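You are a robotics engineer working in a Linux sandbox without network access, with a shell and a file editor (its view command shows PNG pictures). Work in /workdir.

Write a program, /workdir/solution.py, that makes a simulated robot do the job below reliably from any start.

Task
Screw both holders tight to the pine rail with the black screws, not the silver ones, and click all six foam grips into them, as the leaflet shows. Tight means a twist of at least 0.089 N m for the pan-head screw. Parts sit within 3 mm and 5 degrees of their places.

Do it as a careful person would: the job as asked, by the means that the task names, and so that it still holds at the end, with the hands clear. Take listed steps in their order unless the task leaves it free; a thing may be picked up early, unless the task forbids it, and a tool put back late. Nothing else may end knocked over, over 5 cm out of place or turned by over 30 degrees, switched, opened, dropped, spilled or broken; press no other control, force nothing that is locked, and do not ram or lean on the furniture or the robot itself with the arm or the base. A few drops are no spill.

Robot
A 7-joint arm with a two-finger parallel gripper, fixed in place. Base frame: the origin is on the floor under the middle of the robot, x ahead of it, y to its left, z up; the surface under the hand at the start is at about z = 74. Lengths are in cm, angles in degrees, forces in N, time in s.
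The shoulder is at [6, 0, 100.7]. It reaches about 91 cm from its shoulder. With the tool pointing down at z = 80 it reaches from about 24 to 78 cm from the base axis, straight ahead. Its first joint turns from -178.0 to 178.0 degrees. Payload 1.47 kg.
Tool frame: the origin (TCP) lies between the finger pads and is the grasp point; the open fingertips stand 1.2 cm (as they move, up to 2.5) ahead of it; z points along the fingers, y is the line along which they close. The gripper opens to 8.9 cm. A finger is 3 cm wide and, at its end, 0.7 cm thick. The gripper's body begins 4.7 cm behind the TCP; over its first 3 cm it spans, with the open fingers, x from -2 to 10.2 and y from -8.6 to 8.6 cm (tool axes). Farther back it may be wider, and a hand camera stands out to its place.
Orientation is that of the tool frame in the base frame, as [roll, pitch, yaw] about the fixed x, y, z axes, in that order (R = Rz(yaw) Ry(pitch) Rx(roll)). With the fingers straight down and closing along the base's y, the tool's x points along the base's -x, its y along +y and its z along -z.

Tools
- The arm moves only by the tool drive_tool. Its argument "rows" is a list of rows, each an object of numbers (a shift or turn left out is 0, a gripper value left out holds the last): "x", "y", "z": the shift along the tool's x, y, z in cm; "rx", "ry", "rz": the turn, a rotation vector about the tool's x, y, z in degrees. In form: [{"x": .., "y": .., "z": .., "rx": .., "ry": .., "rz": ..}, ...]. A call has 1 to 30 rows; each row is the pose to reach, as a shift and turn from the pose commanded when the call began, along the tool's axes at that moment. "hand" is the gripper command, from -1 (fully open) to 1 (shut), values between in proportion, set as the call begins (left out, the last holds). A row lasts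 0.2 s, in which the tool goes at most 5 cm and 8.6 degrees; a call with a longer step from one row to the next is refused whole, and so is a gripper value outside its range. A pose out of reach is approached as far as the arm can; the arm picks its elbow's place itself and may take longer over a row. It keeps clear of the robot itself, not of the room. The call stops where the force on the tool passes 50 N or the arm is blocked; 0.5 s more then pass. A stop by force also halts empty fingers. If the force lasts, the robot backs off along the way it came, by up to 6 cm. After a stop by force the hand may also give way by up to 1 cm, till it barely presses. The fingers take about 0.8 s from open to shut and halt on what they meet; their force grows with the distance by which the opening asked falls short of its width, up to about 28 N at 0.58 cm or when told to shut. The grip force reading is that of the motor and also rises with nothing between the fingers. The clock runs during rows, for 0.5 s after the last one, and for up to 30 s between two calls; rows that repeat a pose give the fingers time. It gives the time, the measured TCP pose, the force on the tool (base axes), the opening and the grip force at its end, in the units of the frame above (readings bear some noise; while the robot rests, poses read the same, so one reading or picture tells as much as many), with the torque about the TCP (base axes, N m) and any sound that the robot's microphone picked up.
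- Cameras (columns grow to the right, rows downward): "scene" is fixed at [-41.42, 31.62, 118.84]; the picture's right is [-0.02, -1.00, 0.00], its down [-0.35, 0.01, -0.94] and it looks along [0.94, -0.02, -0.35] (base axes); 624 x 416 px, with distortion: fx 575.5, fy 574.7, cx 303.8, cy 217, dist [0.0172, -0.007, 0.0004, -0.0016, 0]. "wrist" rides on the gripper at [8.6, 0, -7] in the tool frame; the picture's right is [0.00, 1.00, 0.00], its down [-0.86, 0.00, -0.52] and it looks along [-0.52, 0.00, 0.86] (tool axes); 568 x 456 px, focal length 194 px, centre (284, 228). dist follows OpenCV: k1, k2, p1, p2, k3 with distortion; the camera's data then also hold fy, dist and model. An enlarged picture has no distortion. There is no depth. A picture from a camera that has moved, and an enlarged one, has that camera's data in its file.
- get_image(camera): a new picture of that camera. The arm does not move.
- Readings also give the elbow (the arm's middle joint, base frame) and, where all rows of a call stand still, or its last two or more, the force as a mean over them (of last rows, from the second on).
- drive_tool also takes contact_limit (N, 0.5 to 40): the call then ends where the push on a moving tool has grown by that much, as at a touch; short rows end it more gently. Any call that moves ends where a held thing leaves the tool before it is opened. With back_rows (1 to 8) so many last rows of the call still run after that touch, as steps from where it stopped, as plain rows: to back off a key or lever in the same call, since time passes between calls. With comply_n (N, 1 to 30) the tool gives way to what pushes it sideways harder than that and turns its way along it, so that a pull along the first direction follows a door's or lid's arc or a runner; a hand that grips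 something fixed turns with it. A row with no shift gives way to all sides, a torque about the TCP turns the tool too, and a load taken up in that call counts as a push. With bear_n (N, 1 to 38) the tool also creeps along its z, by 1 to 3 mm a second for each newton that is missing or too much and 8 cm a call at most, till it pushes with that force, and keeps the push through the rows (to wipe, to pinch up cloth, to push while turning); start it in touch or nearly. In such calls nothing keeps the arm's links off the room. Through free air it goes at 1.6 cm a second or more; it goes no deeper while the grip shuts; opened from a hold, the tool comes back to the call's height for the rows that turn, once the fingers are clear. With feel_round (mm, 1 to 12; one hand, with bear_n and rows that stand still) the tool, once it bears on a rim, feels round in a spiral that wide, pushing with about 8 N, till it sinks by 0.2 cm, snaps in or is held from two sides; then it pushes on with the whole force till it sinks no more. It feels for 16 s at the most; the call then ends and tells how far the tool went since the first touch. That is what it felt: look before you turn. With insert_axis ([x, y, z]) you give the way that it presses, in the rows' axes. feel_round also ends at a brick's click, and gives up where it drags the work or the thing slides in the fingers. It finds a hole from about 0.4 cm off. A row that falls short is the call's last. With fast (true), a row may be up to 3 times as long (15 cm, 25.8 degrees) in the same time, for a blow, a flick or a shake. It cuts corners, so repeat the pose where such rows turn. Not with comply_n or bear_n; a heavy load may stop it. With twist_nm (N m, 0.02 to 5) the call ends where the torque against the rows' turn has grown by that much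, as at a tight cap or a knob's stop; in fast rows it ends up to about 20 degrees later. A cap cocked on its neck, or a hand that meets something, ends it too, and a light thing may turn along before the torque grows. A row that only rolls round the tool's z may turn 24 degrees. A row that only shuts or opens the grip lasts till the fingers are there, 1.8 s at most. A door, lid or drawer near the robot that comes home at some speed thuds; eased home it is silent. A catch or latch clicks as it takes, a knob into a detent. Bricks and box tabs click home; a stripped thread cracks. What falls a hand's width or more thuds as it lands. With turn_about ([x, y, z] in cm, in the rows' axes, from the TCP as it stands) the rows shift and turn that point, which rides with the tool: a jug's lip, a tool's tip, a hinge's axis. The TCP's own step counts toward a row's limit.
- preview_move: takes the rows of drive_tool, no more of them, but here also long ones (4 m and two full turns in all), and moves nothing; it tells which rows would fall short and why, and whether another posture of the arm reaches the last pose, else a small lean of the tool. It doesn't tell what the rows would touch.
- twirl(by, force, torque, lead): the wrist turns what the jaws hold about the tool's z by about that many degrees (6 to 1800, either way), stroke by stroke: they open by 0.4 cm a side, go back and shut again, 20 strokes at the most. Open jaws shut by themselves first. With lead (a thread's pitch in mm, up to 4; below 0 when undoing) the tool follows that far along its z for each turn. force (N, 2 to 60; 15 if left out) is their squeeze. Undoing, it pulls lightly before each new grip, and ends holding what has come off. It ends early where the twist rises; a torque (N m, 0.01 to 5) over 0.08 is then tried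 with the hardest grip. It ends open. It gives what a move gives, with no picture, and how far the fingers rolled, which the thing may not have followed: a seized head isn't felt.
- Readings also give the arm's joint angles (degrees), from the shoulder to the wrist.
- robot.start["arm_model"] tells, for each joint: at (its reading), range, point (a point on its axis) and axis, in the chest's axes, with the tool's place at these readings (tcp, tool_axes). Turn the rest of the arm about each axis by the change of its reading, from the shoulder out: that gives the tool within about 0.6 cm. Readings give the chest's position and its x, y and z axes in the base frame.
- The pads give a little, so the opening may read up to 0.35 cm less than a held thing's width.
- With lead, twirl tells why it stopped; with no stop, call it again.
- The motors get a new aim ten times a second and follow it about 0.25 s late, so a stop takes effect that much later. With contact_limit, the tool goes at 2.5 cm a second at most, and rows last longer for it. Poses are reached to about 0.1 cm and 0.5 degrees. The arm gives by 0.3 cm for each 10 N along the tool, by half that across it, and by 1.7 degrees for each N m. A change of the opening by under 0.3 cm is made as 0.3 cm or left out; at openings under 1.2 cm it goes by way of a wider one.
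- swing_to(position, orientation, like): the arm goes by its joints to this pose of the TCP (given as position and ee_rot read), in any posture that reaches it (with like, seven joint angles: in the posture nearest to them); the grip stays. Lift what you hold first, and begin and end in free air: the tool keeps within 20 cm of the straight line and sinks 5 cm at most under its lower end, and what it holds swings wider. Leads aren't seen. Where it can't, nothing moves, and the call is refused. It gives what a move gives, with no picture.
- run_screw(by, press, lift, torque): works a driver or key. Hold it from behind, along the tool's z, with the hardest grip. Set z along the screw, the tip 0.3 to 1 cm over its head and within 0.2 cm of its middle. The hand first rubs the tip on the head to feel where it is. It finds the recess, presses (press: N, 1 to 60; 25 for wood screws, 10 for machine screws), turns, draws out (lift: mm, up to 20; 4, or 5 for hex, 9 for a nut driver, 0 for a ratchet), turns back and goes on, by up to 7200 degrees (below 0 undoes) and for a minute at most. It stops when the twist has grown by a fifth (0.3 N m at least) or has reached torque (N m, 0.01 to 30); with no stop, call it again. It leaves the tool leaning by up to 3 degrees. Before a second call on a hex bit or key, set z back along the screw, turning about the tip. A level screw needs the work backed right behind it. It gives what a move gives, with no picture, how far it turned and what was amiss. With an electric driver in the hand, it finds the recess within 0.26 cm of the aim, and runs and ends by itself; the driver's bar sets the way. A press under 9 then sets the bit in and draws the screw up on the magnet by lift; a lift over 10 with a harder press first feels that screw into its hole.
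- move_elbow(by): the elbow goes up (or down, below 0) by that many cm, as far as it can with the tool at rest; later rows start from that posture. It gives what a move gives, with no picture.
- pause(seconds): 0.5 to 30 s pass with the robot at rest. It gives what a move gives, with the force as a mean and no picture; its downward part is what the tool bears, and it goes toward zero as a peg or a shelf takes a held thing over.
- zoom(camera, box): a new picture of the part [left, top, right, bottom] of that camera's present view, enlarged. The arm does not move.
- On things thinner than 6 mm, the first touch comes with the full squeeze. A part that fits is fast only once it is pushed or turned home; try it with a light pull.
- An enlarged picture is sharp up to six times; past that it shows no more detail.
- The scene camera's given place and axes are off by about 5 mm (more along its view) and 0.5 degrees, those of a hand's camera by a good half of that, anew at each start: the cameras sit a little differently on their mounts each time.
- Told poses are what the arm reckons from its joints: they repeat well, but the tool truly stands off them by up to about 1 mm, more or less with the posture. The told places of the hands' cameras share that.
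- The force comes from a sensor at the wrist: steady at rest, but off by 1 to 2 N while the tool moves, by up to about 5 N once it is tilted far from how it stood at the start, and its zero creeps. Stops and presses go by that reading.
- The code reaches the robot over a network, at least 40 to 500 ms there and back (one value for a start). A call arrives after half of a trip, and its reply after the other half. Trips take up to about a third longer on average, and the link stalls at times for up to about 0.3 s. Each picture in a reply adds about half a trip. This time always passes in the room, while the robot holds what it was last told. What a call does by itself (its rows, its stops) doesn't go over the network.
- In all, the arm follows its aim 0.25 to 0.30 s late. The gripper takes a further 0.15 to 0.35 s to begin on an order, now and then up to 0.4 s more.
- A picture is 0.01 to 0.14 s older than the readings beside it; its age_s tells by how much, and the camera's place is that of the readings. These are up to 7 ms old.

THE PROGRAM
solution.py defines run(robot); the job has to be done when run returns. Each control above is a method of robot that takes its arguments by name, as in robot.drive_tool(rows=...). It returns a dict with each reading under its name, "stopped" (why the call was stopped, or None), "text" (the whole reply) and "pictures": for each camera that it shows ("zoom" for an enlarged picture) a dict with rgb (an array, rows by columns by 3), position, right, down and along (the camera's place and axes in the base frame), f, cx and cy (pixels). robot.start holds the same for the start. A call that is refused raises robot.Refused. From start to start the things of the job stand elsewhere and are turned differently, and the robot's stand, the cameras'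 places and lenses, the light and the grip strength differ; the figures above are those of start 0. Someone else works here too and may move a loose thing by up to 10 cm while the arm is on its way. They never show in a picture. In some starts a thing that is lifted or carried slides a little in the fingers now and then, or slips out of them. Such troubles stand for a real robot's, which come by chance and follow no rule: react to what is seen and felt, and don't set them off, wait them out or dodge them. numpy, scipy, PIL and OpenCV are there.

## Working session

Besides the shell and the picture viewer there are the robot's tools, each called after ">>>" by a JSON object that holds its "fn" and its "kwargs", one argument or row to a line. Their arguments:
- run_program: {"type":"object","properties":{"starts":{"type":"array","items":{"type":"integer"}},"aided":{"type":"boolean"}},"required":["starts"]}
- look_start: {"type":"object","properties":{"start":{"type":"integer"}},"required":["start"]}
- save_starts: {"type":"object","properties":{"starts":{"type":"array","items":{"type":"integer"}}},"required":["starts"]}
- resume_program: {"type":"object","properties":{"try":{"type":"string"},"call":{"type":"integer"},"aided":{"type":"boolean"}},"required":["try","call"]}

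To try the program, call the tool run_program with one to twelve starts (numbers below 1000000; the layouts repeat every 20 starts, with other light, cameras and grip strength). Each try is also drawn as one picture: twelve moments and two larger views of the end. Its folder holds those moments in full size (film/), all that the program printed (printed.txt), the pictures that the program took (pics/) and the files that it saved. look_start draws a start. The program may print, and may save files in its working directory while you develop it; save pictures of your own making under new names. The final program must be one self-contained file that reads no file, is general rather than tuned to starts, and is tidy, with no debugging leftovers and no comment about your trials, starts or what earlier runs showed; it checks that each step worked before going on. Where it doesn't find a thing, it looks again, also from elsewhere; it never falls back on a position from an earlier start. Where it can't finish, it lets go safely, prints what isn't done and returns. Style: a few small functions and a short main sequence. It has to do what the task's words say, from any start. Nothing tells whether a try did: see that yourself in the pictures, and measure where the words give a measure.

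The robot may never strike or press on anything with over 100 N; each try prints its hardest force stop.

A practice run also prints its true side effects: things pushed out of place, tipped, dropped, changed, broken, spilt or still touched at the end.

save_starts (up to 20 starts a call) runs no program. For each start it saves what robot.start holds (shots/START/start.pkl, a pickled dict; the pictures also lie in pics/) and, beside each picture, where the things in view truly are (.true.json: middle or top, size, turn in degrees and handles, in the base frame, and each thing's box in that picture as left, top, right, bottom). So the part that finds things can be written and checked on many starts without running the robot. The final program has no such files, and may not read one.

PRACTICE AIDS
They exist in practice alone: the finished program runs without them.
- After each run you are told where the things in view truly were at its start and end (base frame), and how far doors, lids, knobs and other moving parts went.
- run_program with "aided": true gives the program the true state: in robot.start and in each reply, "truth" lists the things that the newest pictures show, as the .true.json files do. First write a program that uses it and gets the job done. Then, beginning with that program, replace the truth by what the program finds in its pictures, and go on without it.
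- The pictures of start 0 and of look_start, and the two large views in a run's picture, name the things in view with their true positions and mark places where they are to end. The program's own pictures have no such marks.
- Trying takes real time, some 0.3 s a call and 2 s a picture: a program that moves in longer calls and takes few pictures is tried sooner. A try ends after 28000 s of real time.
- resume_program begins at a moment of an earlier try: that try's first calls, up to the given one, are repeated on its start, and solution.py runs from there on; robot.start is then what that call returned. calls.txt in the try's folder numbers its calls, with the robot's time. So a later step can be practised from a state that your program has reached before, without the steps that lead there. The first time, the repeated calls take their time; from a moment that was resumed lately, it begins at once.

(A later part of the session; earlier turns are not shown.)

>>> {"fn": "run_program", "kwargs": {
  "starts": [40,41,42,43,44,45,46,47,48,50,51,52],
  "aided": true
}}

```text
start 40: the program ran to its end; ended at 1531 s after 855 calls; force stops 0; side effects: none; picture: runs/092_start40/film.png
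truly, at the start (base frame, cm): three-slot holder middle [35.6, 22.0, 77.0], turned -33.0 degrees; three-slot holder middle [53.5, 1.1, 77.0], turned -88.0 degrees; foam grip middle [34.1, 44.5, 75.3], turned 52.0 degrees; foam grip middle [30.5, 54.1, 75.3], turned -176.0 degrees; foam grip middle [20.9, 54.9, 75.3], turned 51.0 degrees; foam grip middle [57.0, 49.4, 75.3], turned -62.0 degrees; foam grip middle [48.2, 50.4, 75.3], turned 104.0 degrees; foam grip middle [37.4, 50.3, 75.3], turned 106.0 degrees; rack top rail middle [59.6, 21.0, 75.9], turned -45.0 degrees; screw block middle [72.7, -13.3, 75.1], turned -45.0 degrees; electric cross screwdriver middle [89.0, -6.3, 89.9], turned -16.0 degrees; way bar (green end pushed in: it drives in; red: o middle [88.8, -6.7, 84.8], slid to 0.5 (shut -0.5, open 0.5); electric cross screwdriver shaft middle [89.0, -6.2, 79.5], turned to 0.0 degrees (shut 0.0, open 360.0)
truly, at the end (base frame, cm): three-slot holder middle [51.5, 29.0, 80.5], turned -45.0 degrees; three-slot holder middle [67.7, 12.8, 80.5], turned -45.0 degrees; foam grip middle [55.2, 25.4, 81.2], turned -45.0 degrees; foam grip middle [67.8, 12.8, 81.2], turned 139.0 degrees; foam grip middle [71.4, 9.1, 81.2], turned 135.0 degrees; foam grip middle [51.5, 29.0, 81.2], turned -45.0 degrees; foam grip middle [47.8, 32.7, 81.2], turned 136.0 degrees; foam grip middle [64.1, 16.4, 81.2], turned 136.0 degrees; pan-head screw middle [74.3, 6.2, 77.4], turned -114.0 degrees; pan-head screw middle [61.1, 19.3, 77.4], turned 6.0 degrees; pan-head screw middle [58.0, 22.4, 77.4], turned -88.0 degrees; pan-head screw middle [44.9, 35.6, 77.4], turned 109.0 degrees; rack top rail middle [59.6, 20.9, 75.9], turned -45.0 degrees; screw block middle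 [72.7, -13.3, 75.1], turned -45.0 degrees; leaflet middle [81.9, 37.1, 87.3], turned -36.0 degrees; electric cross screwdriver middle [88.7, -6.3, 89.9], turned -15.0 degrees
truly, parts that move: way bar (green end pushed in: it drives in; red: o slides from -5 (shut) to 5 (open) mm: 5 at the start, 5 to 5 on the way, 5 at the end; electric cross screwdriver shaft turns from 0 (shut) to 360 (open) degrees: 0 at the start, -8917.8 to 0 on the way, -8917.8 at the end

start 41: the program ran to its end; ended at 809 s after 633 calls; force stops 0; side effects: none; picture: runs/092_start41/film.png
truly, at the start (base frame, cm): three-slot holder middle [26.2, 31.8, 77.0], turned -53.0 degrees; three-slot holder middle [39.4, 31.9, 77.0], turned 129.0 degrees; foam grip middle [11.0, 62.4, 75.3], turned 130.0 degrees; foam grip middle [31.0, 66.1, 75.3], turned 146.0 degrees; foam grip middle [51.7, 49.0, 75.3], turned 110.0 degrees; foam grip middle [37.4, 60.7, 75.3], turned -138.0 degrees; foam grip middle [25.5, 71.4, 75.3], turned -171.0 degrees; foam grip middle [23.8, 61.9, 75.3], turned 165.0 degrees; pan-head screw middle [54.4, 7.6, 74.4], turned -102.0 degrees; pan-head screw middle [53.5, 17.7, 74.3], turned -113.0 degrees; pan-head screw middle [56.3, 1.8, 74.3], turned -150.0 degrees; rack top rail middle [52.5, 35.1, 75.9], turned -45.0 degrees; boxed screw middle [16.2, 48.4, 74.7], turned -147.0 degrees; boxed screw middle [14.3, 46.5, 74.7], turned 85.0 degrees; screw carton middle [13.6, 48.6, 74.8], turned -41.0 degrees; boxed screw middle [13.1, 50.8, 74.7], turned -88.0 degrees
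truly, at the end (base frame, cm): three-slot holder middle [32.6, 26.0, 75.7], turned -46.0 degrees; three-slot holder middle [44.4, 43.3, 80.5], turned 135.0 degrees; foam grip middle [11.0, 62.4, 75.3], turned 130.0 degrees; foam grip middle [31.0, 66.1, 75.3], turned 146.0 degrees; foam grip middle [51.7, 49.0, 75.3], turned 110.0 degrees; foam grip middle [37.4, 60.7, 75.3], turned -138.0 degrees; foam grip middle [25.5, 71.4, 75.3], turned -171.0 degrees; foam grip middle [23.8, 61.9, 75.3], turned 165.0 degrees; pan-head screw middle [54.4, 7.6, 74.4], turned -102.0 degrees; pan-head screw middle [53.5, 17.7, 74.3], turned -113.0 degrees; pan-head screw middle [56.3, 1.8, 74.3], turned -150.0 degrees; pan-head screw middle [58.7, 15.5, 74.3], turned -96.0 degrees; rack top rail middle [52.5, 35.1, 75.9], turned -45.0 degrees; leaflet middle [68.9, 52.8, 87.3], turned -44.0 degrees; electric cross screwdriver middle [82.7, 22.5, 89.9], turned -12.0 degrees; way bar (green end pushed in: it drives in; red: o middle [82.6, 22.1, 84.8], slid to 0.5 (shut -0.5, open 0.5)
truly, parts that move: way bar (green end pushed in: it drives in; red: o slides from -5 (shut) to 5 (open) mm: 5 at the start, 5 to 5 on the way, 5 at the end; electric cross screwdriver shaft turns from 0 (shut) to 360 (open) degrees: 0 at the start, 0 to 0 on the way, 0 at the end
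    129 STOPPED stopped in row 6: the held thing left the tool; the commanded pose is now the measured one
Trouble: stopped in row 6: the held thing left the tool; the commanded pose is now the measured one.
    183 STOPPED stopped in row 2: the held thing left the tool; the commanded pose is now the measured one
Trouble: stopped in row 2: the held thing left the tool; the commanded pose is now the measured one.
Trouble: there is no room to take a holder.
Not done: seat holder 1

start 42: the program ran to its end; ended at 1580 s after 856 calls; force stops 0; side effects: none; picture: runs/092_start42/film.png
truly, at the start (base frame, cm): three-slot holder middle [19.1, 37.3, 77.0], turned -141.0 degrees; three-slot holder middle [54.2, -6.0, 77.0], turned 148.0 degrees; foam grip middle [36.4, 57.6, 75.3], turned 141.0 degrees; foam grip middle [14.8, 73.1, 75.3], turned -152.0 degrees; foam grip middle [21.0, 55.1, 75.3], turned -117.0 degrees; foam grip middle [28.9, 58.7, 75.3], turned 142.0 degrees; foam grip middle [5.3, 52.5, 75.3], turned 41.0 degrees; foam grip middle [12.4, 61.5, 75.3], turned 0.0 degrees; rack top rail middle [49.0, 31.6, 75.9], turned -45.0 degrees; boxed screw middle [12.7, 44.9, 74.7], turned -147.0 degrees; boxed screw middle [10.8, 43.0, 74.7], turned 85.0 degrees; screw carton middle [10.1, 45.0, 74.8], turned -41.0 degrees; boxed screw middle [9.5, 47.3, 74.7], turned -88.0 degrees; boxed screw middle [7.9, 45.5, 74.7], turned -102.0 degrees; leaflet middle [68.4, 51.2, 87.3], turned -50.0 degrees
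truly, at the end (base frame, cm): three-slot holder middle [40.8, 39.7, 80.5], turned 135.0 degrees; three-slot holder middle [57.2, 23.6, 80.5], turned 135.0 degrees; foam grip middle [37.1, 43.4, 81.2], turned -45.0 degrees; foam grip middle [60.9, 19.9, 81.2], turned -45.0 degrees; foam grip middle [44.5, 36.0, 81.2], turned -45.0 degrees; foam grip middle [40.8, 39.7, 81.2], turned -45.0 degrees; foam grip middle [57.2, 23.6, 81.2], turned -45.0 degrees; foam grip middle [53.5, 27.2, 81.2], turned -45.0 degrees; pan-head screw middle [63.7, 17.0, 77.4], turned -72.0 degrees; pan-head screw middle [47.4, 33.2, 77.4], turned -79.0 degrees; pan-head screw middle [50.5, 30.1, 77.4], turned 130.0 degrees; rack top rail middle [49.0, 31.6, 75.9], turned -45.0 degrees; screw block middle [62.1, -2.7, 75.1], turned -45.0 degrees; electric cross screwdriver middle [80.4, 11.7, 89.9], turned -25.0 degrees; leaflet middle [68.4, 51.2, 87.3], turned -50.0 degrees; boxed screw middle [12.7, 44.9, 74.7], turned -147.0 degrees
truly, parts that move: way bar (green end pushed in: it drives in; red: o slides from -5 (shut) to 5 (open) mm: 5 at the start, 5 to 5 on the way, 5 at the end; electric cross screwdriver shaft turns from 0 (shut) to 360 (open) degrees: 0 at the start, -8965.2 to 0 on the way, -8965.2 at the end

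start 43: the program ran to its end; ended at 1513 s after 858 calls; force stops 0; side effects: none; picture: runs/092_start43/film.png
truly, at the start (base frame, cm): three-slot holder middle [25.5, 46.1, 77.0], turned -40.0 degrees; three-slot holder middle [40.5, 24.8, 77.0], turned -50.0 degrees; foam grip middle [21.5, 63.9, 75.3], turned -144.0 degrees; foam grip middle [14.2, 68.7, 75.3], turned 173.0 degrees; foam grip middle [45.9, 63.1, 75.3], turned 40.0 degrees; foam grip middle [44.4, 70.5, 75.3], turned -167.0 degrees; foam grip middle [18.2, 42.0, 75.3], turned -41.0 degrees; foam grip middle [25.1, 36.4, 75.3], turned 52.0 degrees; pan-head screw middle [61.1, -3.5, 74.3], turned -72.0 degrees; pan-head screw middle [33.9, 20.3, 74.3], turned -174.0 degrees; electric cross screwdriver middle [74.4, 23.0, 89.9], turned -19.0 degrees; rack top rail middle [45.5, 42.2, 75.9], turned -45.0 degrees; way bar (green end pushed in: it drives in; red: o middle [74.2, 22.5, 84.8], slid to 0.5 (shut -0.5, open 0.5); screw block middle [58.5, 7.9, 75.1], turned -45.0 degrees; electric cross screwdriver shaft middle [74.4, 23.0, 79.5], turned to 0.0 degrees (shut 0.0, open 360.0); tool block middle [74.4, 23.1, 77.5], turned -19.0 degrees
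truly, at the end (base frame, cm): three-slot holder middle [37.2, 50.3, 80.5], turned -45.0 degrees; three-slot holder middle [53.5, 34.1, 80.5], turned -45.0 degrees; foam grip middle [53.5, 34.1, 81.2], turned -45.0 degrees; foam grip middle [57.1, 30.4, 81.2], turned -45.0 degrees; foam grip middle [33.5, 54.0, 81.2], turned 135.0 degrees; foam grip middle [49.8, 37.8, 81.2], turned -46.0 degrees; foam grip middle [40.9, 46.6, 81.2], turned -45.0 degrees; foam grip middle [37.2, 50.3, 81.2], turned 135.0 degrees; pan-head screw middle [60.1, 27.5, 77.4], turned -70.0 degrees; pan-head screw middle [46.9, 40.6, 77.4], turned 125.0 degrees; pan-head screw middle [30.7, 56.9, 77.4], turned 130.0 degrees; pan-head screw middle [43.8, 43.7, 77.4], turned -91.0 degrees; rack top rail middle [45.4, 42.2, 75.9], turned -45.0 degrees; electric cross screwdriver middle [74.2, 23.4, 89.9], turned -20.0 degrees; leaflet middle [70.2, 52.4, 87.3], turned -44.0 degrees; way bar (green end pushed in: it drives in; red: o middle [74.1, 22.8, 84.9], slid to 0.5 (shut -0.5, open 0.5)
truly, parts that move: way bar (green end pushed in: it drives in; red: o slides from -5 (shut) to 5 (open) mm: 5 at the start, 5 to 5 on the way, 5 at the end; electric cross screwdriver shaft turns from 0 (shut) to 360 (open) degrees: 0 at the start, -8983.3 to 0 on the way, -8983.3 at the end
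    560 STOPPED stopped in row 12: the held thing left the tool; the commanded pose is now the measured one
Trouble: stopped in row 12: the held thing left the tool; the commanded pose is now the measured one.

start 44: the program ran to its end; ended at 1552 s after 886 calls; force stops 0; side effects: none; picture: runs/092_start44/film.png
truly, at the start (base frame, cm): three-slot holder middle [45.2, 50.8, 77.0], turned -39.0 degrees; three-slot holder middle [56.0, 12.1, 77.0], turned 134.0 degrees; foam grip middle [13.8, 38.1, 75.3], turned 145.0 degrees; foam grip middle [15.1, 56.2, 75.3], turned 1.0 degrees; foam grip middle [21.0, 73.1, 75.3], turned -23.0 degrees; foam grip middle [35.8, 67.3, 75.3], turned 158.0 degrees; foam grip middle [3.4, 67.4, 75.3], turned 122.0 degrees; foam grip middle [16.1, 45.0, 75.3], turned -165.0 degrees; pan-head screw middle [43.9, 14.3, 74.3], turned 154.0 degrees; pan-head screw middle [40.0, 11.6, 74.3], turned -97.0 degrees; boxed screw middle [7.2, 46.5, 74.7], turned 85.0 degrees; boxed screw middle [9.1, 48.4, 74.7], turned -147.0 degrees; screw carton middle [6.6, 48.6, 74.8], turned -41.0 degrees; boxed screw middle [4.4, 49.1, 74.7], turned -102.0 degrees; boxed screw middle [6.0, 50.8, 74.7], turned -88.0 degrees; rack top rail middle [45.5, 35.1, 75.9], turned -45.0 degrees
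truly, at the end (base frame, cm): three-slot holder middle [37.3, 43.2, 80.5], turned -45.0 degrees; three-slot holder middle [53.5, 26.9, 80.5], turned 135.0 degrees; foam grip middle [37.3, 43.2, 81.2], turned 135.0 degrees; foam grip middle [49.9, 30.6, 81.2], turned -45.0 degrees; foam grip middle [53.5, 26.9, 81.2], turned -46.0 degrees; foam grip middle [40.9, 39.5, 81.2], turned 134.0 degrees; foam grip middle [57.2, 23.2, 81.2], turned -45.0 degrees; foam grip middle [33.6, 46.9, 81.2], turned 134.0 degrees; pan-head screw middle [47.0, 33.5, 77.4], turned -78.0 degrees; pan-head screw middle [43.9, 36.6, 77.4], turned -126.0 degrees; pan-head screw middle [60.1, 20.3, 77.4], turned -75.0 degrees; rack top rail middle [45.4, 35.1, 75.9], turned -45.0 degrees; screw block middle [58.5, 0.8, 75.1], turned -45.0 degrees; electric cross screwdriver middle [78.1, 22.4, 89.9], turned -69.0 degrees; leaflet middle [64.5, 56.6, 87.3], turned -41.0 degrees; boxed screw middle [9.1, 48.4, 74.7], turned -147.0 degrees
truly, parts that move: way bar (green end pushed in: it drives in; red: o slides from -5 (shut) to 5 (open) mm: 5 at the start, 5 to 5 on the way, 5 at the end; electric cross screwdriver shaft turns from 0 (shut) to 360 (open) degrees: 0 at the start, -9074.1 to 0 on the way, -9074.1 at the end
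    155 STOPPED stopped in row 14: the held thing left the tool; the commanded pose is now the measured one
Trouble: stopped in row 14: the held thing left the tool; the commanded pose is now the measured one.
Trouble: a screw has been moved.

start 45: the program ran to its end; ended at 2079 s after 1306 calls; force stops 0; side effects: none; picture: runs/092_start45/film.png
truly, at the start (base frame, cm): three-slot holder middle [41.6, 19.2, 77.0], turned -61.0 degrees; three-slot holder middle [53.1, -6.0, 77.0], turned -49.0 degrees; foam grip middle [22.1, 34.9, 75.3], turned 131.0 degrees; foam grip middle [54.6, 41.8, 75.3], turned -14.0 degrees; foam grip middle [29.0, 28.2, 75.3], turned 82.0 degrees; foam grip middle [28.6, 56.9, 75.3], turned 78.0 degrees; foam grip middle [30.5, 18.0, 75.3], turned -76.0 degrees; foam grip middle [27.4, 72.6, 75.3], turned -164.0 degrees; pan-head screw middle [35.6, 13.7, 74.3], turned -151.0 degrees; rack top rail middle [52.5, 28.1, 75.9], turned -45.0 degrees; boxed screw middle [16.2, 41.4, 74.7], turned -147.0 degrees; boxed screw middle [14.3, 39.4, 74.7], turned 85.0 degrees
truly, at the end (base frame, cm): three-slot holder middle [44.4, 36.2, 80.5], turned -45.0 degrees; three-slot holder middle [60.7, 20.0, 80.5], turned -45.0 degrees; foam grip middle [57.0, 23.7, 81.2], turned 135.0 degrees; foam grip middle [40.7, 39.8, 81.2], turned 134.0 degrees; foam grip middle [44.4, 36.2, 81.2], turned 135.0 degrees; foam grip middle [60.7, 20.0, 81.2], turned -45.0 degrees; foam grip middle [48.1, 32.5, 81.2], turned -45.0 degrees; foam grip middle [64.3, 16.3, 81.2], turned 135.0 degrees; pan-head screw middle [54.1, 26.6, 77.4], turned 125.0 degrees; pan-head screw middle [67.3, 13.4, 77.4], turned -113.0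 degrees; pan-head screw middle [51.0, 29.7, 77.4], turned -29.0 degrees; rack top rail middle [52.5, 28.1, 75.9], turned -45.0 degrees; electric cross screwdriver middle [81.5, 9.0, 89.9], turned -45.0 degrees; way bar (green end pushed in: it drives in; red: o middle [81.2, 8.7, 84.8], slid to 0.5 (shut -0.5, open 0.5); screw block middle [65.6, -6.2, 75.1], turned -45.0 degrees; leaflet middle [71.4, 49.1, 87.3], turned -53.0 degrees
truly, parts that move: way bar (green end pushed in: it drives in; red: o slides from -5 (shut) to 5 (open) mm: 5 at the start, 5 to 5 on the way, 5 at the end; electric cross screwdriver shaft turns from 0 (shut) to 360 (open) degrees: 0 at the start, -9005.4 to 0 on the way, -9005.4 at the end
Trouble: the holder does not sink into its place.
Trouble: a screw does not stand upright in its hole.
    313 heard: thud
    313 STOPPED stopped in row 7: the held thing left the tool; the commanded pose is now the measured one
Trouble: stopped in row 7: the held thing left the tool; the commanded pose is now the measured one.
    429 STOPPED stopped in row 14: the held thing left the tool; the commanded pose is now the measured one
Trouble: stopped in row 14: the held thing left the tool; the commanded pose is now the measured one.
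    593 STOPPED stopped in row 9: the held thing left the tool; the commanded pose is now the measured one
Trouble: stopped in row 9: the held thing left the tool; the commanded pose is now the measured one.
    979 heard: thud
    979 STOPPED stopped in row 8: the held thing left the tool; the commanded pose is now the measured one
Trouble: stopped in row 8: the held thing left the tool; the commanded pose is now the measured one.
    1202 STOPPED stopped in row 4: the held thing left the tool; the commanded pose is now the measured one
Trouble: stopped in row 4: the held thing left the tool; the commanded pose is now the measured one.

start 46: the program ran to its end; ended at 1758 s after 1059 calls; force stops 0; side effects: none; picture: runs/092_start46/film.png
truly, at the start (base frame, cm): three-slot holder middle [27.6, 30.6, 77.0], turned -43.0 degrees; three-slot holder middle [48.3, 11.6, 77.0], turned -43.0 degrees; foam grip middle [24.7, 71.6, 75.3], turned -5.0 degrees; foam grip middle [29.8, 53.8, 75.3], turned -174.0 degrees; foam grip middle [19.0, 50.4, 75.3], turned -108.0 degrees; foam grip middle [58.3, 63.3, 75.3], turned -128.0 degrees; foam grip middle [5.4, 46.3, 75.3], turned -19.0 degrees; foam grip middle [39.9, 27.2, 75.3], turned -47.0 degrees; pan-head screw middle [59.4, 1.5, 74.3], turned -158.0 degrees; pan-head screw middle [35.7, 10.6, 74.3], turned -31.0 degrees; pan-head screw middle [42.3, 5.8, 74.3], turned 113.0 degrees; pan-head screw middle [56.1, -1.5, 74.3], turned 146.0 degrees; rack top rail middle [52.5, 28.1, 75.9], turned -45.0 degrees; electric cross screwdriver middle [77.5, 2.2, 89.9], turned -49.0 degrees; screw block middle [65.6, -6.2, 75.1], turned -45.0 degrees
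truly, at the end (base frame, cm): three-slot holder middle [44.3, 36.1, 80.5], turned 135.0 degrees; three-slot holder middle [60.7, 19.8, 80.5], turned -45.0 degrees; foam grip middle [64.3, 16.1, 81.2], turned 135.0 degrees; foam grip middle [44.3, 36.1, 81.2], turned -45.0 degrees; foam grip middle [57.0, 23.5, 81.2], turned -46.0 degrees; foam grip middle [48.0, 32.4, 81.2], turned -45.0 degrees; foam grip middle [60.7, 19.8, 81.2], turned 135.0 degrees; foam grip middle [40.7, 39.8, 81.2], turned 136.0 degrees; pan-head screw middle [54.1, 26.4, 77.4], turned 132.0 degrees; pan-head screw middle [51.0, 29.5, 77.4], turned -83.0 degrees; pan-head screw middle [67.2, 13.3, 77.4], turned -99.0 degrees; rack top rail middle [52.5, 28.0, 75.9], turned -45.0 degrees; electric cross screwdriver middle [77.3, 2.1, 89.9], turned -48.0 degrees; way bar (green end pushed in: it drives in; red: o middle [77.0, 1.8, 84.8], slid to 0.5 (shut -0.5, open 0.5); leaflet middle [75.5, 41.6, 87.3], turned -48.0 degrees; screw block middle [65.6, -6.2, 75.1], turned -45.0 degrees
truly, parts that move: way bar (green end pushed in: it drives in; red: o slides from -5 (shut) to 5 (open) mm: 5 at the start, 5 to 5 on the way, 5 at the end; electric cross screwdriver shaft turns from 0 (shut) to 360 (open) degrees: 0 at the start, -8990.9 to 0 on the way, -8990.9 at the end
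Trouble: the holder has shifted in the fingers.
    615 STOPPED stopped in row 3: the held thing left the tool; the commanded pose is now the measured one
Trouble: stopped in row 3: the held thing left the tool; the commanded pose is now the measured one.
    875 STOPPED stopped in row 21: the held thing left the tool; the commanded pose is now the measured one
Trouble: stopped in row 21: the held thing left the tool; the commanded pose is now the measured one.

start 47: the program ran to its end; ended at 1959 s after 1229 calls; force stops 0; side effects: none; picture: runs/092_start47/film.png
truly, at the start (base frame, cm): three-slot holder middle [38.1, 15.5, 77.0], turned -93.0 degrees; three-slot holder middle [53.8, 1.0, 77.0], turned 155.0 degrees; foam grip middle [34.9, 50.8, 75.3], turned -52.0 degrees; foam grip middle [30.3, 43.5, 75.3], turned 151.0 degrees; foam grip middle [24.8, 49.6, 75.3], turned 39.0 degrees; foam grip middle [45.9, 48.9, 75.3], turned -19.0 degrees; foam grip middle [37.6, 60.3, 75.3], turned 19.0 degrees; foam grip middle [57.7, 34.7, 75.3], turned -44.0 degrees; pan-head screw middle [58.5, 8.7, 74.4], turned 66.0 degrees; pan-head screw middle [60.2, -12.0, 74.3], turned 175.0 degrees; rack top rail middle [59.6, 21.0, 75.9], turned -45.0 degrees; screw block middle [72.7, -13.3, 75.1], turned -45.0 degrees; boxed screw middle [21.4, 32.4, 74.7], turned 85.0 degrees; boxed screw middle [23.3, 34.3, 74.7], turned -147.0 degrees; screw carton middle [20.7, 34.4, 74.8], turned -41.0 degrees
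truly, at the end (base frame, cm): three-slot holder middle [51.3, 29.1, 80.5], turned -45.0 degrees; three-slot holder middle [67.6, 12.8, 80.5], turned 135.0 degrees; foam grip middle [63.9, 16.5, 81.2], turned 135.0 degrees; foam grip middle [55.0, 25.4, 81.2], turned -46.0 degrees; foam grip middle [71.3, 9.1, 81.2], turned 135.0 degrees; foam grip middle [51.3, 29.1, 81.2], turned 135.0 degrees; foam grip middle [67.6, 12.8, 81.2], turned 135.0 degrees; foam grip middle [47.7, 32.8, 81.2], turned -45.0 degrees; pan-head screw middle [61.0, 19.4, 77.4], turned 10.0 degrees; pan-head screw middle [74.2, 6.3, 77.4], turned -160.0 degrees; pan-head screw middle [57.9, 22.6, 77.4], turned -85.0 degrees; rack top rail middle [59.5, 21.0, 75.9], turned -45.0 degrees; leaflet middle [79.9, 37.6, 87.3], turned -58.0 degrees; screw block middle [72.7, -13.3, 75.1], turned -45.0 degrees; electric cross screwdriver middle [90.6, 1.3, 89.9], turned -72.0 degrees; way bar (green end pushed in: it drives in; red: o middle [90.3, 1.2, 84.8], slid to 0.5 (shut -0.5, open 0.5)
truly, parts that move: way bar (green end pushed in: it drives in; red: o slides from -5 (shut) to 5 (open) mm: 5 at the start, 5 to 5 on the way, 5 at the end; electric cross screwdriver shaft turns from 0 (shut) to 360 (open) degrees: 0 at the start, -8982.7 to 0 on the way, -8982.7 at the end
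Trouble: the holder does not sink into its place.
    333 STOPPED stopped in row 7: the held thing left the tool; the commanded pose is now the measured one
Trouble: stopped in row 7: the held thing left the tool; the commanded pose is now the measured one.
Trouble: a screw has been moved.
    769 heard: thud
    769 STOPPED stopped in row 6: the held thing left the tool; the commanded pose is now the measured one
Trouble: stopped in row 6: the held thing left the tool; the commanded pose is now the measured one.
Trouble: the foam grip does not sink into its place.
    1143 STOPPED stopped in row 29: the held thing left the tool; the commanded pose is now the measured one
Trouble: stopped in row 29: the held thing left the tool; the commanded pose is now the measured one.

start 48: the program ran to its end; ended at 2036 s after 956 calls; force stops 0; side effects: none; picture: runs/092_start48/film.png
truly, at the start (base frame, cm): three-slot holder middle [41.2, 12.7, 77.0], turned 91.0 degrees; three-slot holder middle [43.6, -21.0, 77.0], turned -96.0 degrees; foam grip middle [56.5, 29.7, 75.3], turned 43.0 degrees; foam grip middle [47.0, 39.9, 75.3], turned -109.0 degrees; foam grip middle [55.4, 36.4, 75.3], turned -12.0 degrees; foam grip middle [64.8, 38.7, 75.3], turned -175.0 degrees; foam grip middle [68.2, 29.0, 75.3], turned -33.0 degrees; foam grip middle [66.7, -6.1, 75.3], turned 9.0 degrees; pan-head screw middle [46.4, -45.2, 74.3], turned -167.0 degrees; pan-head screw middle [49.1, -20.4, 74.3], turned 156.0 degrees; electric cross screwdriver middle [57.6, -42.8, 89.9], turned -66.0 degrees; way bar (green end pushed in: it drives in; red: o middle [57.2, -43.0, 84.8], slid to 0.5 (shut -0.5, open 0.5); screw block middle [42.0, -40.8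, 75.1], turned -90.0 degrees; electric cross screwdriver shaft middle [57.7, -42.8, 79.5], turned to 0.0 degrees (shut 0.0, open 360.0); tool block middle [57.7, -42.8, 77.5], turned -66.0 degrees; rack top rail middle [57.0, -7.3, 75.9], turned -90.0 degrees
truly, at the end (base frame, cm): three-slot holder middle [56.9, 4.3, 80.5], turned 90.0 degrees; three-slot holder middle [56.9, -18.7, 80.5], turned -90.0 degrees; foam grip middle [56.9, 4.3, 81.2], turned -90.0 degrees; foam grip middle [56.9, -23.9, 81.2], turned 90.0 degrees; foam grip middle [56.9, -13.5, 81.2], turned -90.0 degrees; foam grip middle [56.9, -18.7, 81.2], turned -90.0 degrees; foam grip middle [56.9, -0.9, 81.2], turned -90.0 degrees; foam grip middle [56.9, 9.5, 81.2], turned 89.0 degrees; pan-head screw middle [56.9, -5.0, 77.4], turned 66.0 degrees; pan-head screw middle [56.9, -28.0, 77.4], turned -177.0 degrees; pan-head screw middle [56.9, -9.4, 77.4], turned 57.0 degrees; rack top rail middle [56.9, -7.2, 75.9], turned -90.0 degrees; electric cross screwdriver middle [57.7, -42.4, 89.9], turned -65.0 degrees; way bar (green end pushed in: it drives in; red: o middle [57.2, -42.8, 84.9], slid to 0.5 (shut -0.5, open 0.5); screw block middle [42.0, -40.8, 75.1], turned -90.0 degrees; leaflet middle [84.0, -1.4, 87.3], turned -92.0 degrees
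truly, parts that move: way bar (green end pushed in: it drives in; red: o slides from -5 (shut) to 5 (open) mm: 5 at the start, 5 to 5 on the way, 5 at the end; electric cross screwdriver shaft turns from 0 (shut) to 360 (open) degrees: 0 at the start, -9024.3 to 0 on the way, -9024.3 at the end
Trouble: the screw is not in the fingers as it should be.
Trouble: a screw has been moved.

start 50: the program ran to its end; ended at 1557 s after 863 calls; force stops 0; side effects: none; picture: runs/092_start50/film.png
truly, at the start (base frame, cm): three-slot holder middle [24.1, 33.4, 77.0], turned -168.0 degrees; three-slot holder middle [39.5, 12.7, 77.0], turned -46.0 degrees; foam grip middle [50.4, 45.4, 75.3], turned 53.0 degrees; foam grip middle [30.7, 61.2, 75.3], turned 134.0 degrees; foam grip middle [23.3, 68.3, 75.3], turned -46.0 degrees; foam grip middle [23.7, 53.1, 75.3], turned 138.0 degrees; foam grip middle [37.9, 63.4, 75.3], turned -58.0 degrees; foam grip middle [41.8, 21.2, 75.3], turned -23.0 degrees; pan-head screw middle [49.9, 16.7, 74.3], turned -31.0 degrees; boxed screw middle [14.3, 39.4, 74.7], turned 85.0 degrees; boxed screw middle [16.2, 41.4, 74.7], turned -147.0 degrees; screw carton middle [13.6, 41.5, 74.8], turned -41.0 degrees; boxed screw middle [11.4, 42.0, 74.7], turned -102.0 degrees; boxed screw middle [13.1, 43.7, 74.7], turned -88.0 degrees; rack top rail middle [52.5, 28.1, 75.9], turned -45.0 degrees
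truly, at the end (base frame, cm): three-slot holder middle [44.4, 36.1, 80.5], turned 135.0 degrees; three-slot holder middle [60.6, 19.9, 80.5], turned -45.0 degrees; foam grip middle [40.7, 39.8, 81.2], turned -44.0 degrees; foam grip middle [60.6, 19.9, 81.2], turned -45.0 degrees; foam grip middle [64.3, 16.2, 81.2], turned 135.0 degrees; foam grip middle [48.1, 32.5, 81.2], turned -44.0 degrees; foam grip middle [57.0, 23.6, 81.2], turned -45.0 degrees; foam grip middle [44.4, 36.1, 81.2], turned -45.0 degrees; pan-head screw middle [67.2, 13.3, 77.4], turned -128.0 degrees; pan-head screw middle [54.0, 26.5, 77.4], turned 97.0 degrees; pan-head screw middle [37.8, 42.7, 77.4], turned -39.0 degrees; pan-head screw middle [50.9, 29.6, 77.4], turned -117.0 degrees; rack top rail middle [52.5, 28.0, 75.9], turned -45.0 degrees; electric cross screwdriver middle [80.2, 8.5, 89.9], turned -28.0 degrees; way bar (green end pushed in: it drives in; red: o middle [80.1, 8.0, 84.8], slid to 0.5 (shut -0.5, open 0.5); leaflet middle [74.6, 41.6, 87.3], turned -43.0 degrees
truly, parts that move: way bar (green end pushed in: it drives in; red: o slides from -5 (shut) to 5 (open) mm: 5 at the start, 5 to 5 on the way, 5 at the end; electric cross screwdriver shaft turns from 0 (shut) to 360 (open) degrees: 0 at the start, -9020.3 to 0 on the way, -9020.3 at the end
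Trouble: a screw has been moved.
  !! not tight

start 51: the program ran to its end; ended at 2209 s after 1125 calls; force stops 0; side effects: none; picture: runs/092_start51/film.png
truly, at the start (base frame, cm): three-slot holder middle [40.9, 25.6, 77.0], turned -42.0 degrees; three-slot holder middle [55.7, 7.4, 77.0], turned 6.0 degrees; foam grip middle [37.7, 60.2, 75.3], turned -104.0 degrees; foam grip middle [42.3, 53.2, 75.3], turned -104.0 degrees; foam grip middle [37.4, 43.4, 75.3], turned -120.0 degrees; foam grip middle [40.2, 33.2, 75.3], turned -133.0 degrees; foam grip middle [40.4, 15.8, 75.3], turned 116.0 degrees; foam grip middle [68.1, 34.2, 75.3], turned 105.0 degrees; pan-head screw middle [60.8, -5.7, 74.3], turned 150.0 degrees; pan-head screw middle [70.5, -14.2, 74.3], turned -16.0 degrees; pan-head screw middle [64.9, -9.3, 74.3], turned -159.0 degrees; pan-head screw middle [65.9, 12.1, 74.7], turned -107.0 degrees; boxed screw middle [24.9, 35.9, 74.7], turned 85.0 degrees; boxed screw middle [26.8, 37.8, 74.7], turned -147.0 degrees; rack top rail middle [63.1, 24.5, 75.9], turned -45.0 degrees; screw carton middle [24.3, 38.0, 74.8], turned -41.0 degrees
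truly, at the end (base frame, cm): three-slot holder middle [54.9, 32.6, 80.5], turned -45.0 degrees; three-slot holder middle [71.1, 16.3, 80.5], turned 135.0 degrees; foam grip middle [74.8, 12.7, 81.2], turned 135.0 degrees; foam grip middle [71.1, 16.3, 81.2], turned -45.0 degrees; foam grip middle [67.5, 20.0, 81.2], turned 134.0 degrees; foam grip middle [51.2, 36.3, 81.2], turned 136.0 degrees; foam grip middle [58.5, 29.0, 81.2], turned 135.0 degrees; foam grip middle [54.9, 32.6, 81.2], turned -46.0 degrees; pan-head screw middle [61.5, 26.1, 77.4], turned -37.0 degrees; pan-head screw middle [77.7, 9.8, 77.4], turned -64.0 degrees; pan-head screw middle [64.6, 23.0, 77.4], turned 127.0 degrees; pan-head screw middle [48.3, 39.2, 77.4], turned 116.0 degrees; rack top rail middle [63.0, 24.5, 75.9], turned -45.0 degrees; screw block middle [76.2, -9.8, 75.1], turned -45.0 degrees; leaflet middle [76.8, 47.9, 87.3], turned -39.0 degrees; boxed screw middle [26.8, 37.8, 74.7], turned -147.0 degrees
truly, parts that move: way bar (green end pushed in: it drives in; red: o slides from -5 (shut) to 5 (open) mm: 5 at the start, 5 to 5 on the way, 5 at the end; electric cross screwdriver shaft turns from 0 (shut) to 360 (open) degrees: 0 at the start, -8955.3 to 0 on the way, -8955.3 at the end
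Trouble: there is no room to take a holder.
    448 STOPPED stopped in row 3: the held thing left the tool; the commanded pose is now the measured one
Trouble: the screw is not in the fingers as it should be.
    960 heard: thud
    960 STOPPED stopped in row 12: the held thing left the tool; the commanded pose is now the measured one
Trouble: stopped in row 12: the held thing left the tool; the commanded pose is now the measured one.

start 52: the program ran to its end; ended at 1530 s after 915 calls; force stops 0; side effects: none; picture: runs/092_start52/film.png
truly, at the start (base frame, cm): three-slot holder middle [33.5, 29.8, 77.0], turned 64.0 degrees; three-slot holder middle [43.5, 20.1, 77.0], turned -147.0 degrees; foam grip middle [17.5, 65.0, 75.3], turned -100.0 degrees; foam grip middle [18.6, 37.7, 75.3], turned -66.0 degrees; foam grip middle [27.5, 46.1, 75.3], turned -49.0 degrees; foam grip middle [45.1, 57.0, 75.3], turned 72.0 degrees; foam grip middle [16.6, 45.7, 75.3], turned -115.0 degrees; foam grip middle [20.3, 78.7, 75.3], turned -137.0 degrees; electric cross screwdriver middle [73.9, 13.0, 89.9], turned -56.0 degrees; way bar (green end pushed in: it drives in; red: o middle [73.5, 12.7, 84.8], slid to 0.5 (shut -0.5, open 0.5); screw block middle [62.1, 4.4, 75.1], turned -45.0 degrees; rack top rail middle [49.0, 38.7, 75.9], turned -45.0 degrees; tool block middle [74.0, 13.0, 77.5], turned -56.0 degrees
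truly, at the end (base frame, cm): three-slot holder middle [40.7, 46.8, 80.5], turned 135.0 degrees; three-slot holder middle [57.0, 30.5, 80.5], turned 135.0 degrees; foam grip middle [57.0, 30.5, 81.2], turned -45.0 degrees; foam grip middle [44.4, 43.1, 81.2], turned -45.0 degrees; foam grip middle [37.0, 50.5, 81.2], turned 135.0 degrees; foam grip middle [40.7, 46.8, 81.2], turned 134.0 degrees; foam grip middle [53.3, 34.2, 81.2], turned -45.0 degrees; foam grip middle [60.6, 26.9, 81.2], turned -45.0 degrees; pan-head screw middle [63.6, 24.0, 77.4], turned -144.0 degrees; pan-head screw middle [34.2, 53.4, 77.4], turned 81.0 degrees; pan-head screw middle [50.4, 37.1, 77.4], turned 84.0 degrees; pan-head screw middle [47.3, 40.2, 77.4], turned -121.0 degrees; rack top rail middle [48.9, 38.7, 75.9], turned -45.0 degrees; electric cross screwdriver middle [73.7, 12.9, 89.9], turned -55.0 degrees; way bar (green end pushed in: it drives in; red: o middle [73.4, 12.7, 84.8], slid to 0.5 (shut -0.5, open 0.5); screw block middle [62.1, 4.4, 75.1], turned -45.0 degrees
truly, parts that move: way bar (green end pushed in: it drives in; red: o slides from -5 (shut) to 5 (open) mm: 5 at the start, 5 to 5 on the way, 5 at the end; electric cross screwdriver shaft turns from 0 (shut) to 360 (open) degrees: 0 at the start, -8984.3 to 0 on the way, -8984.3 at the end
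Trouble: a screw has been moved.
```

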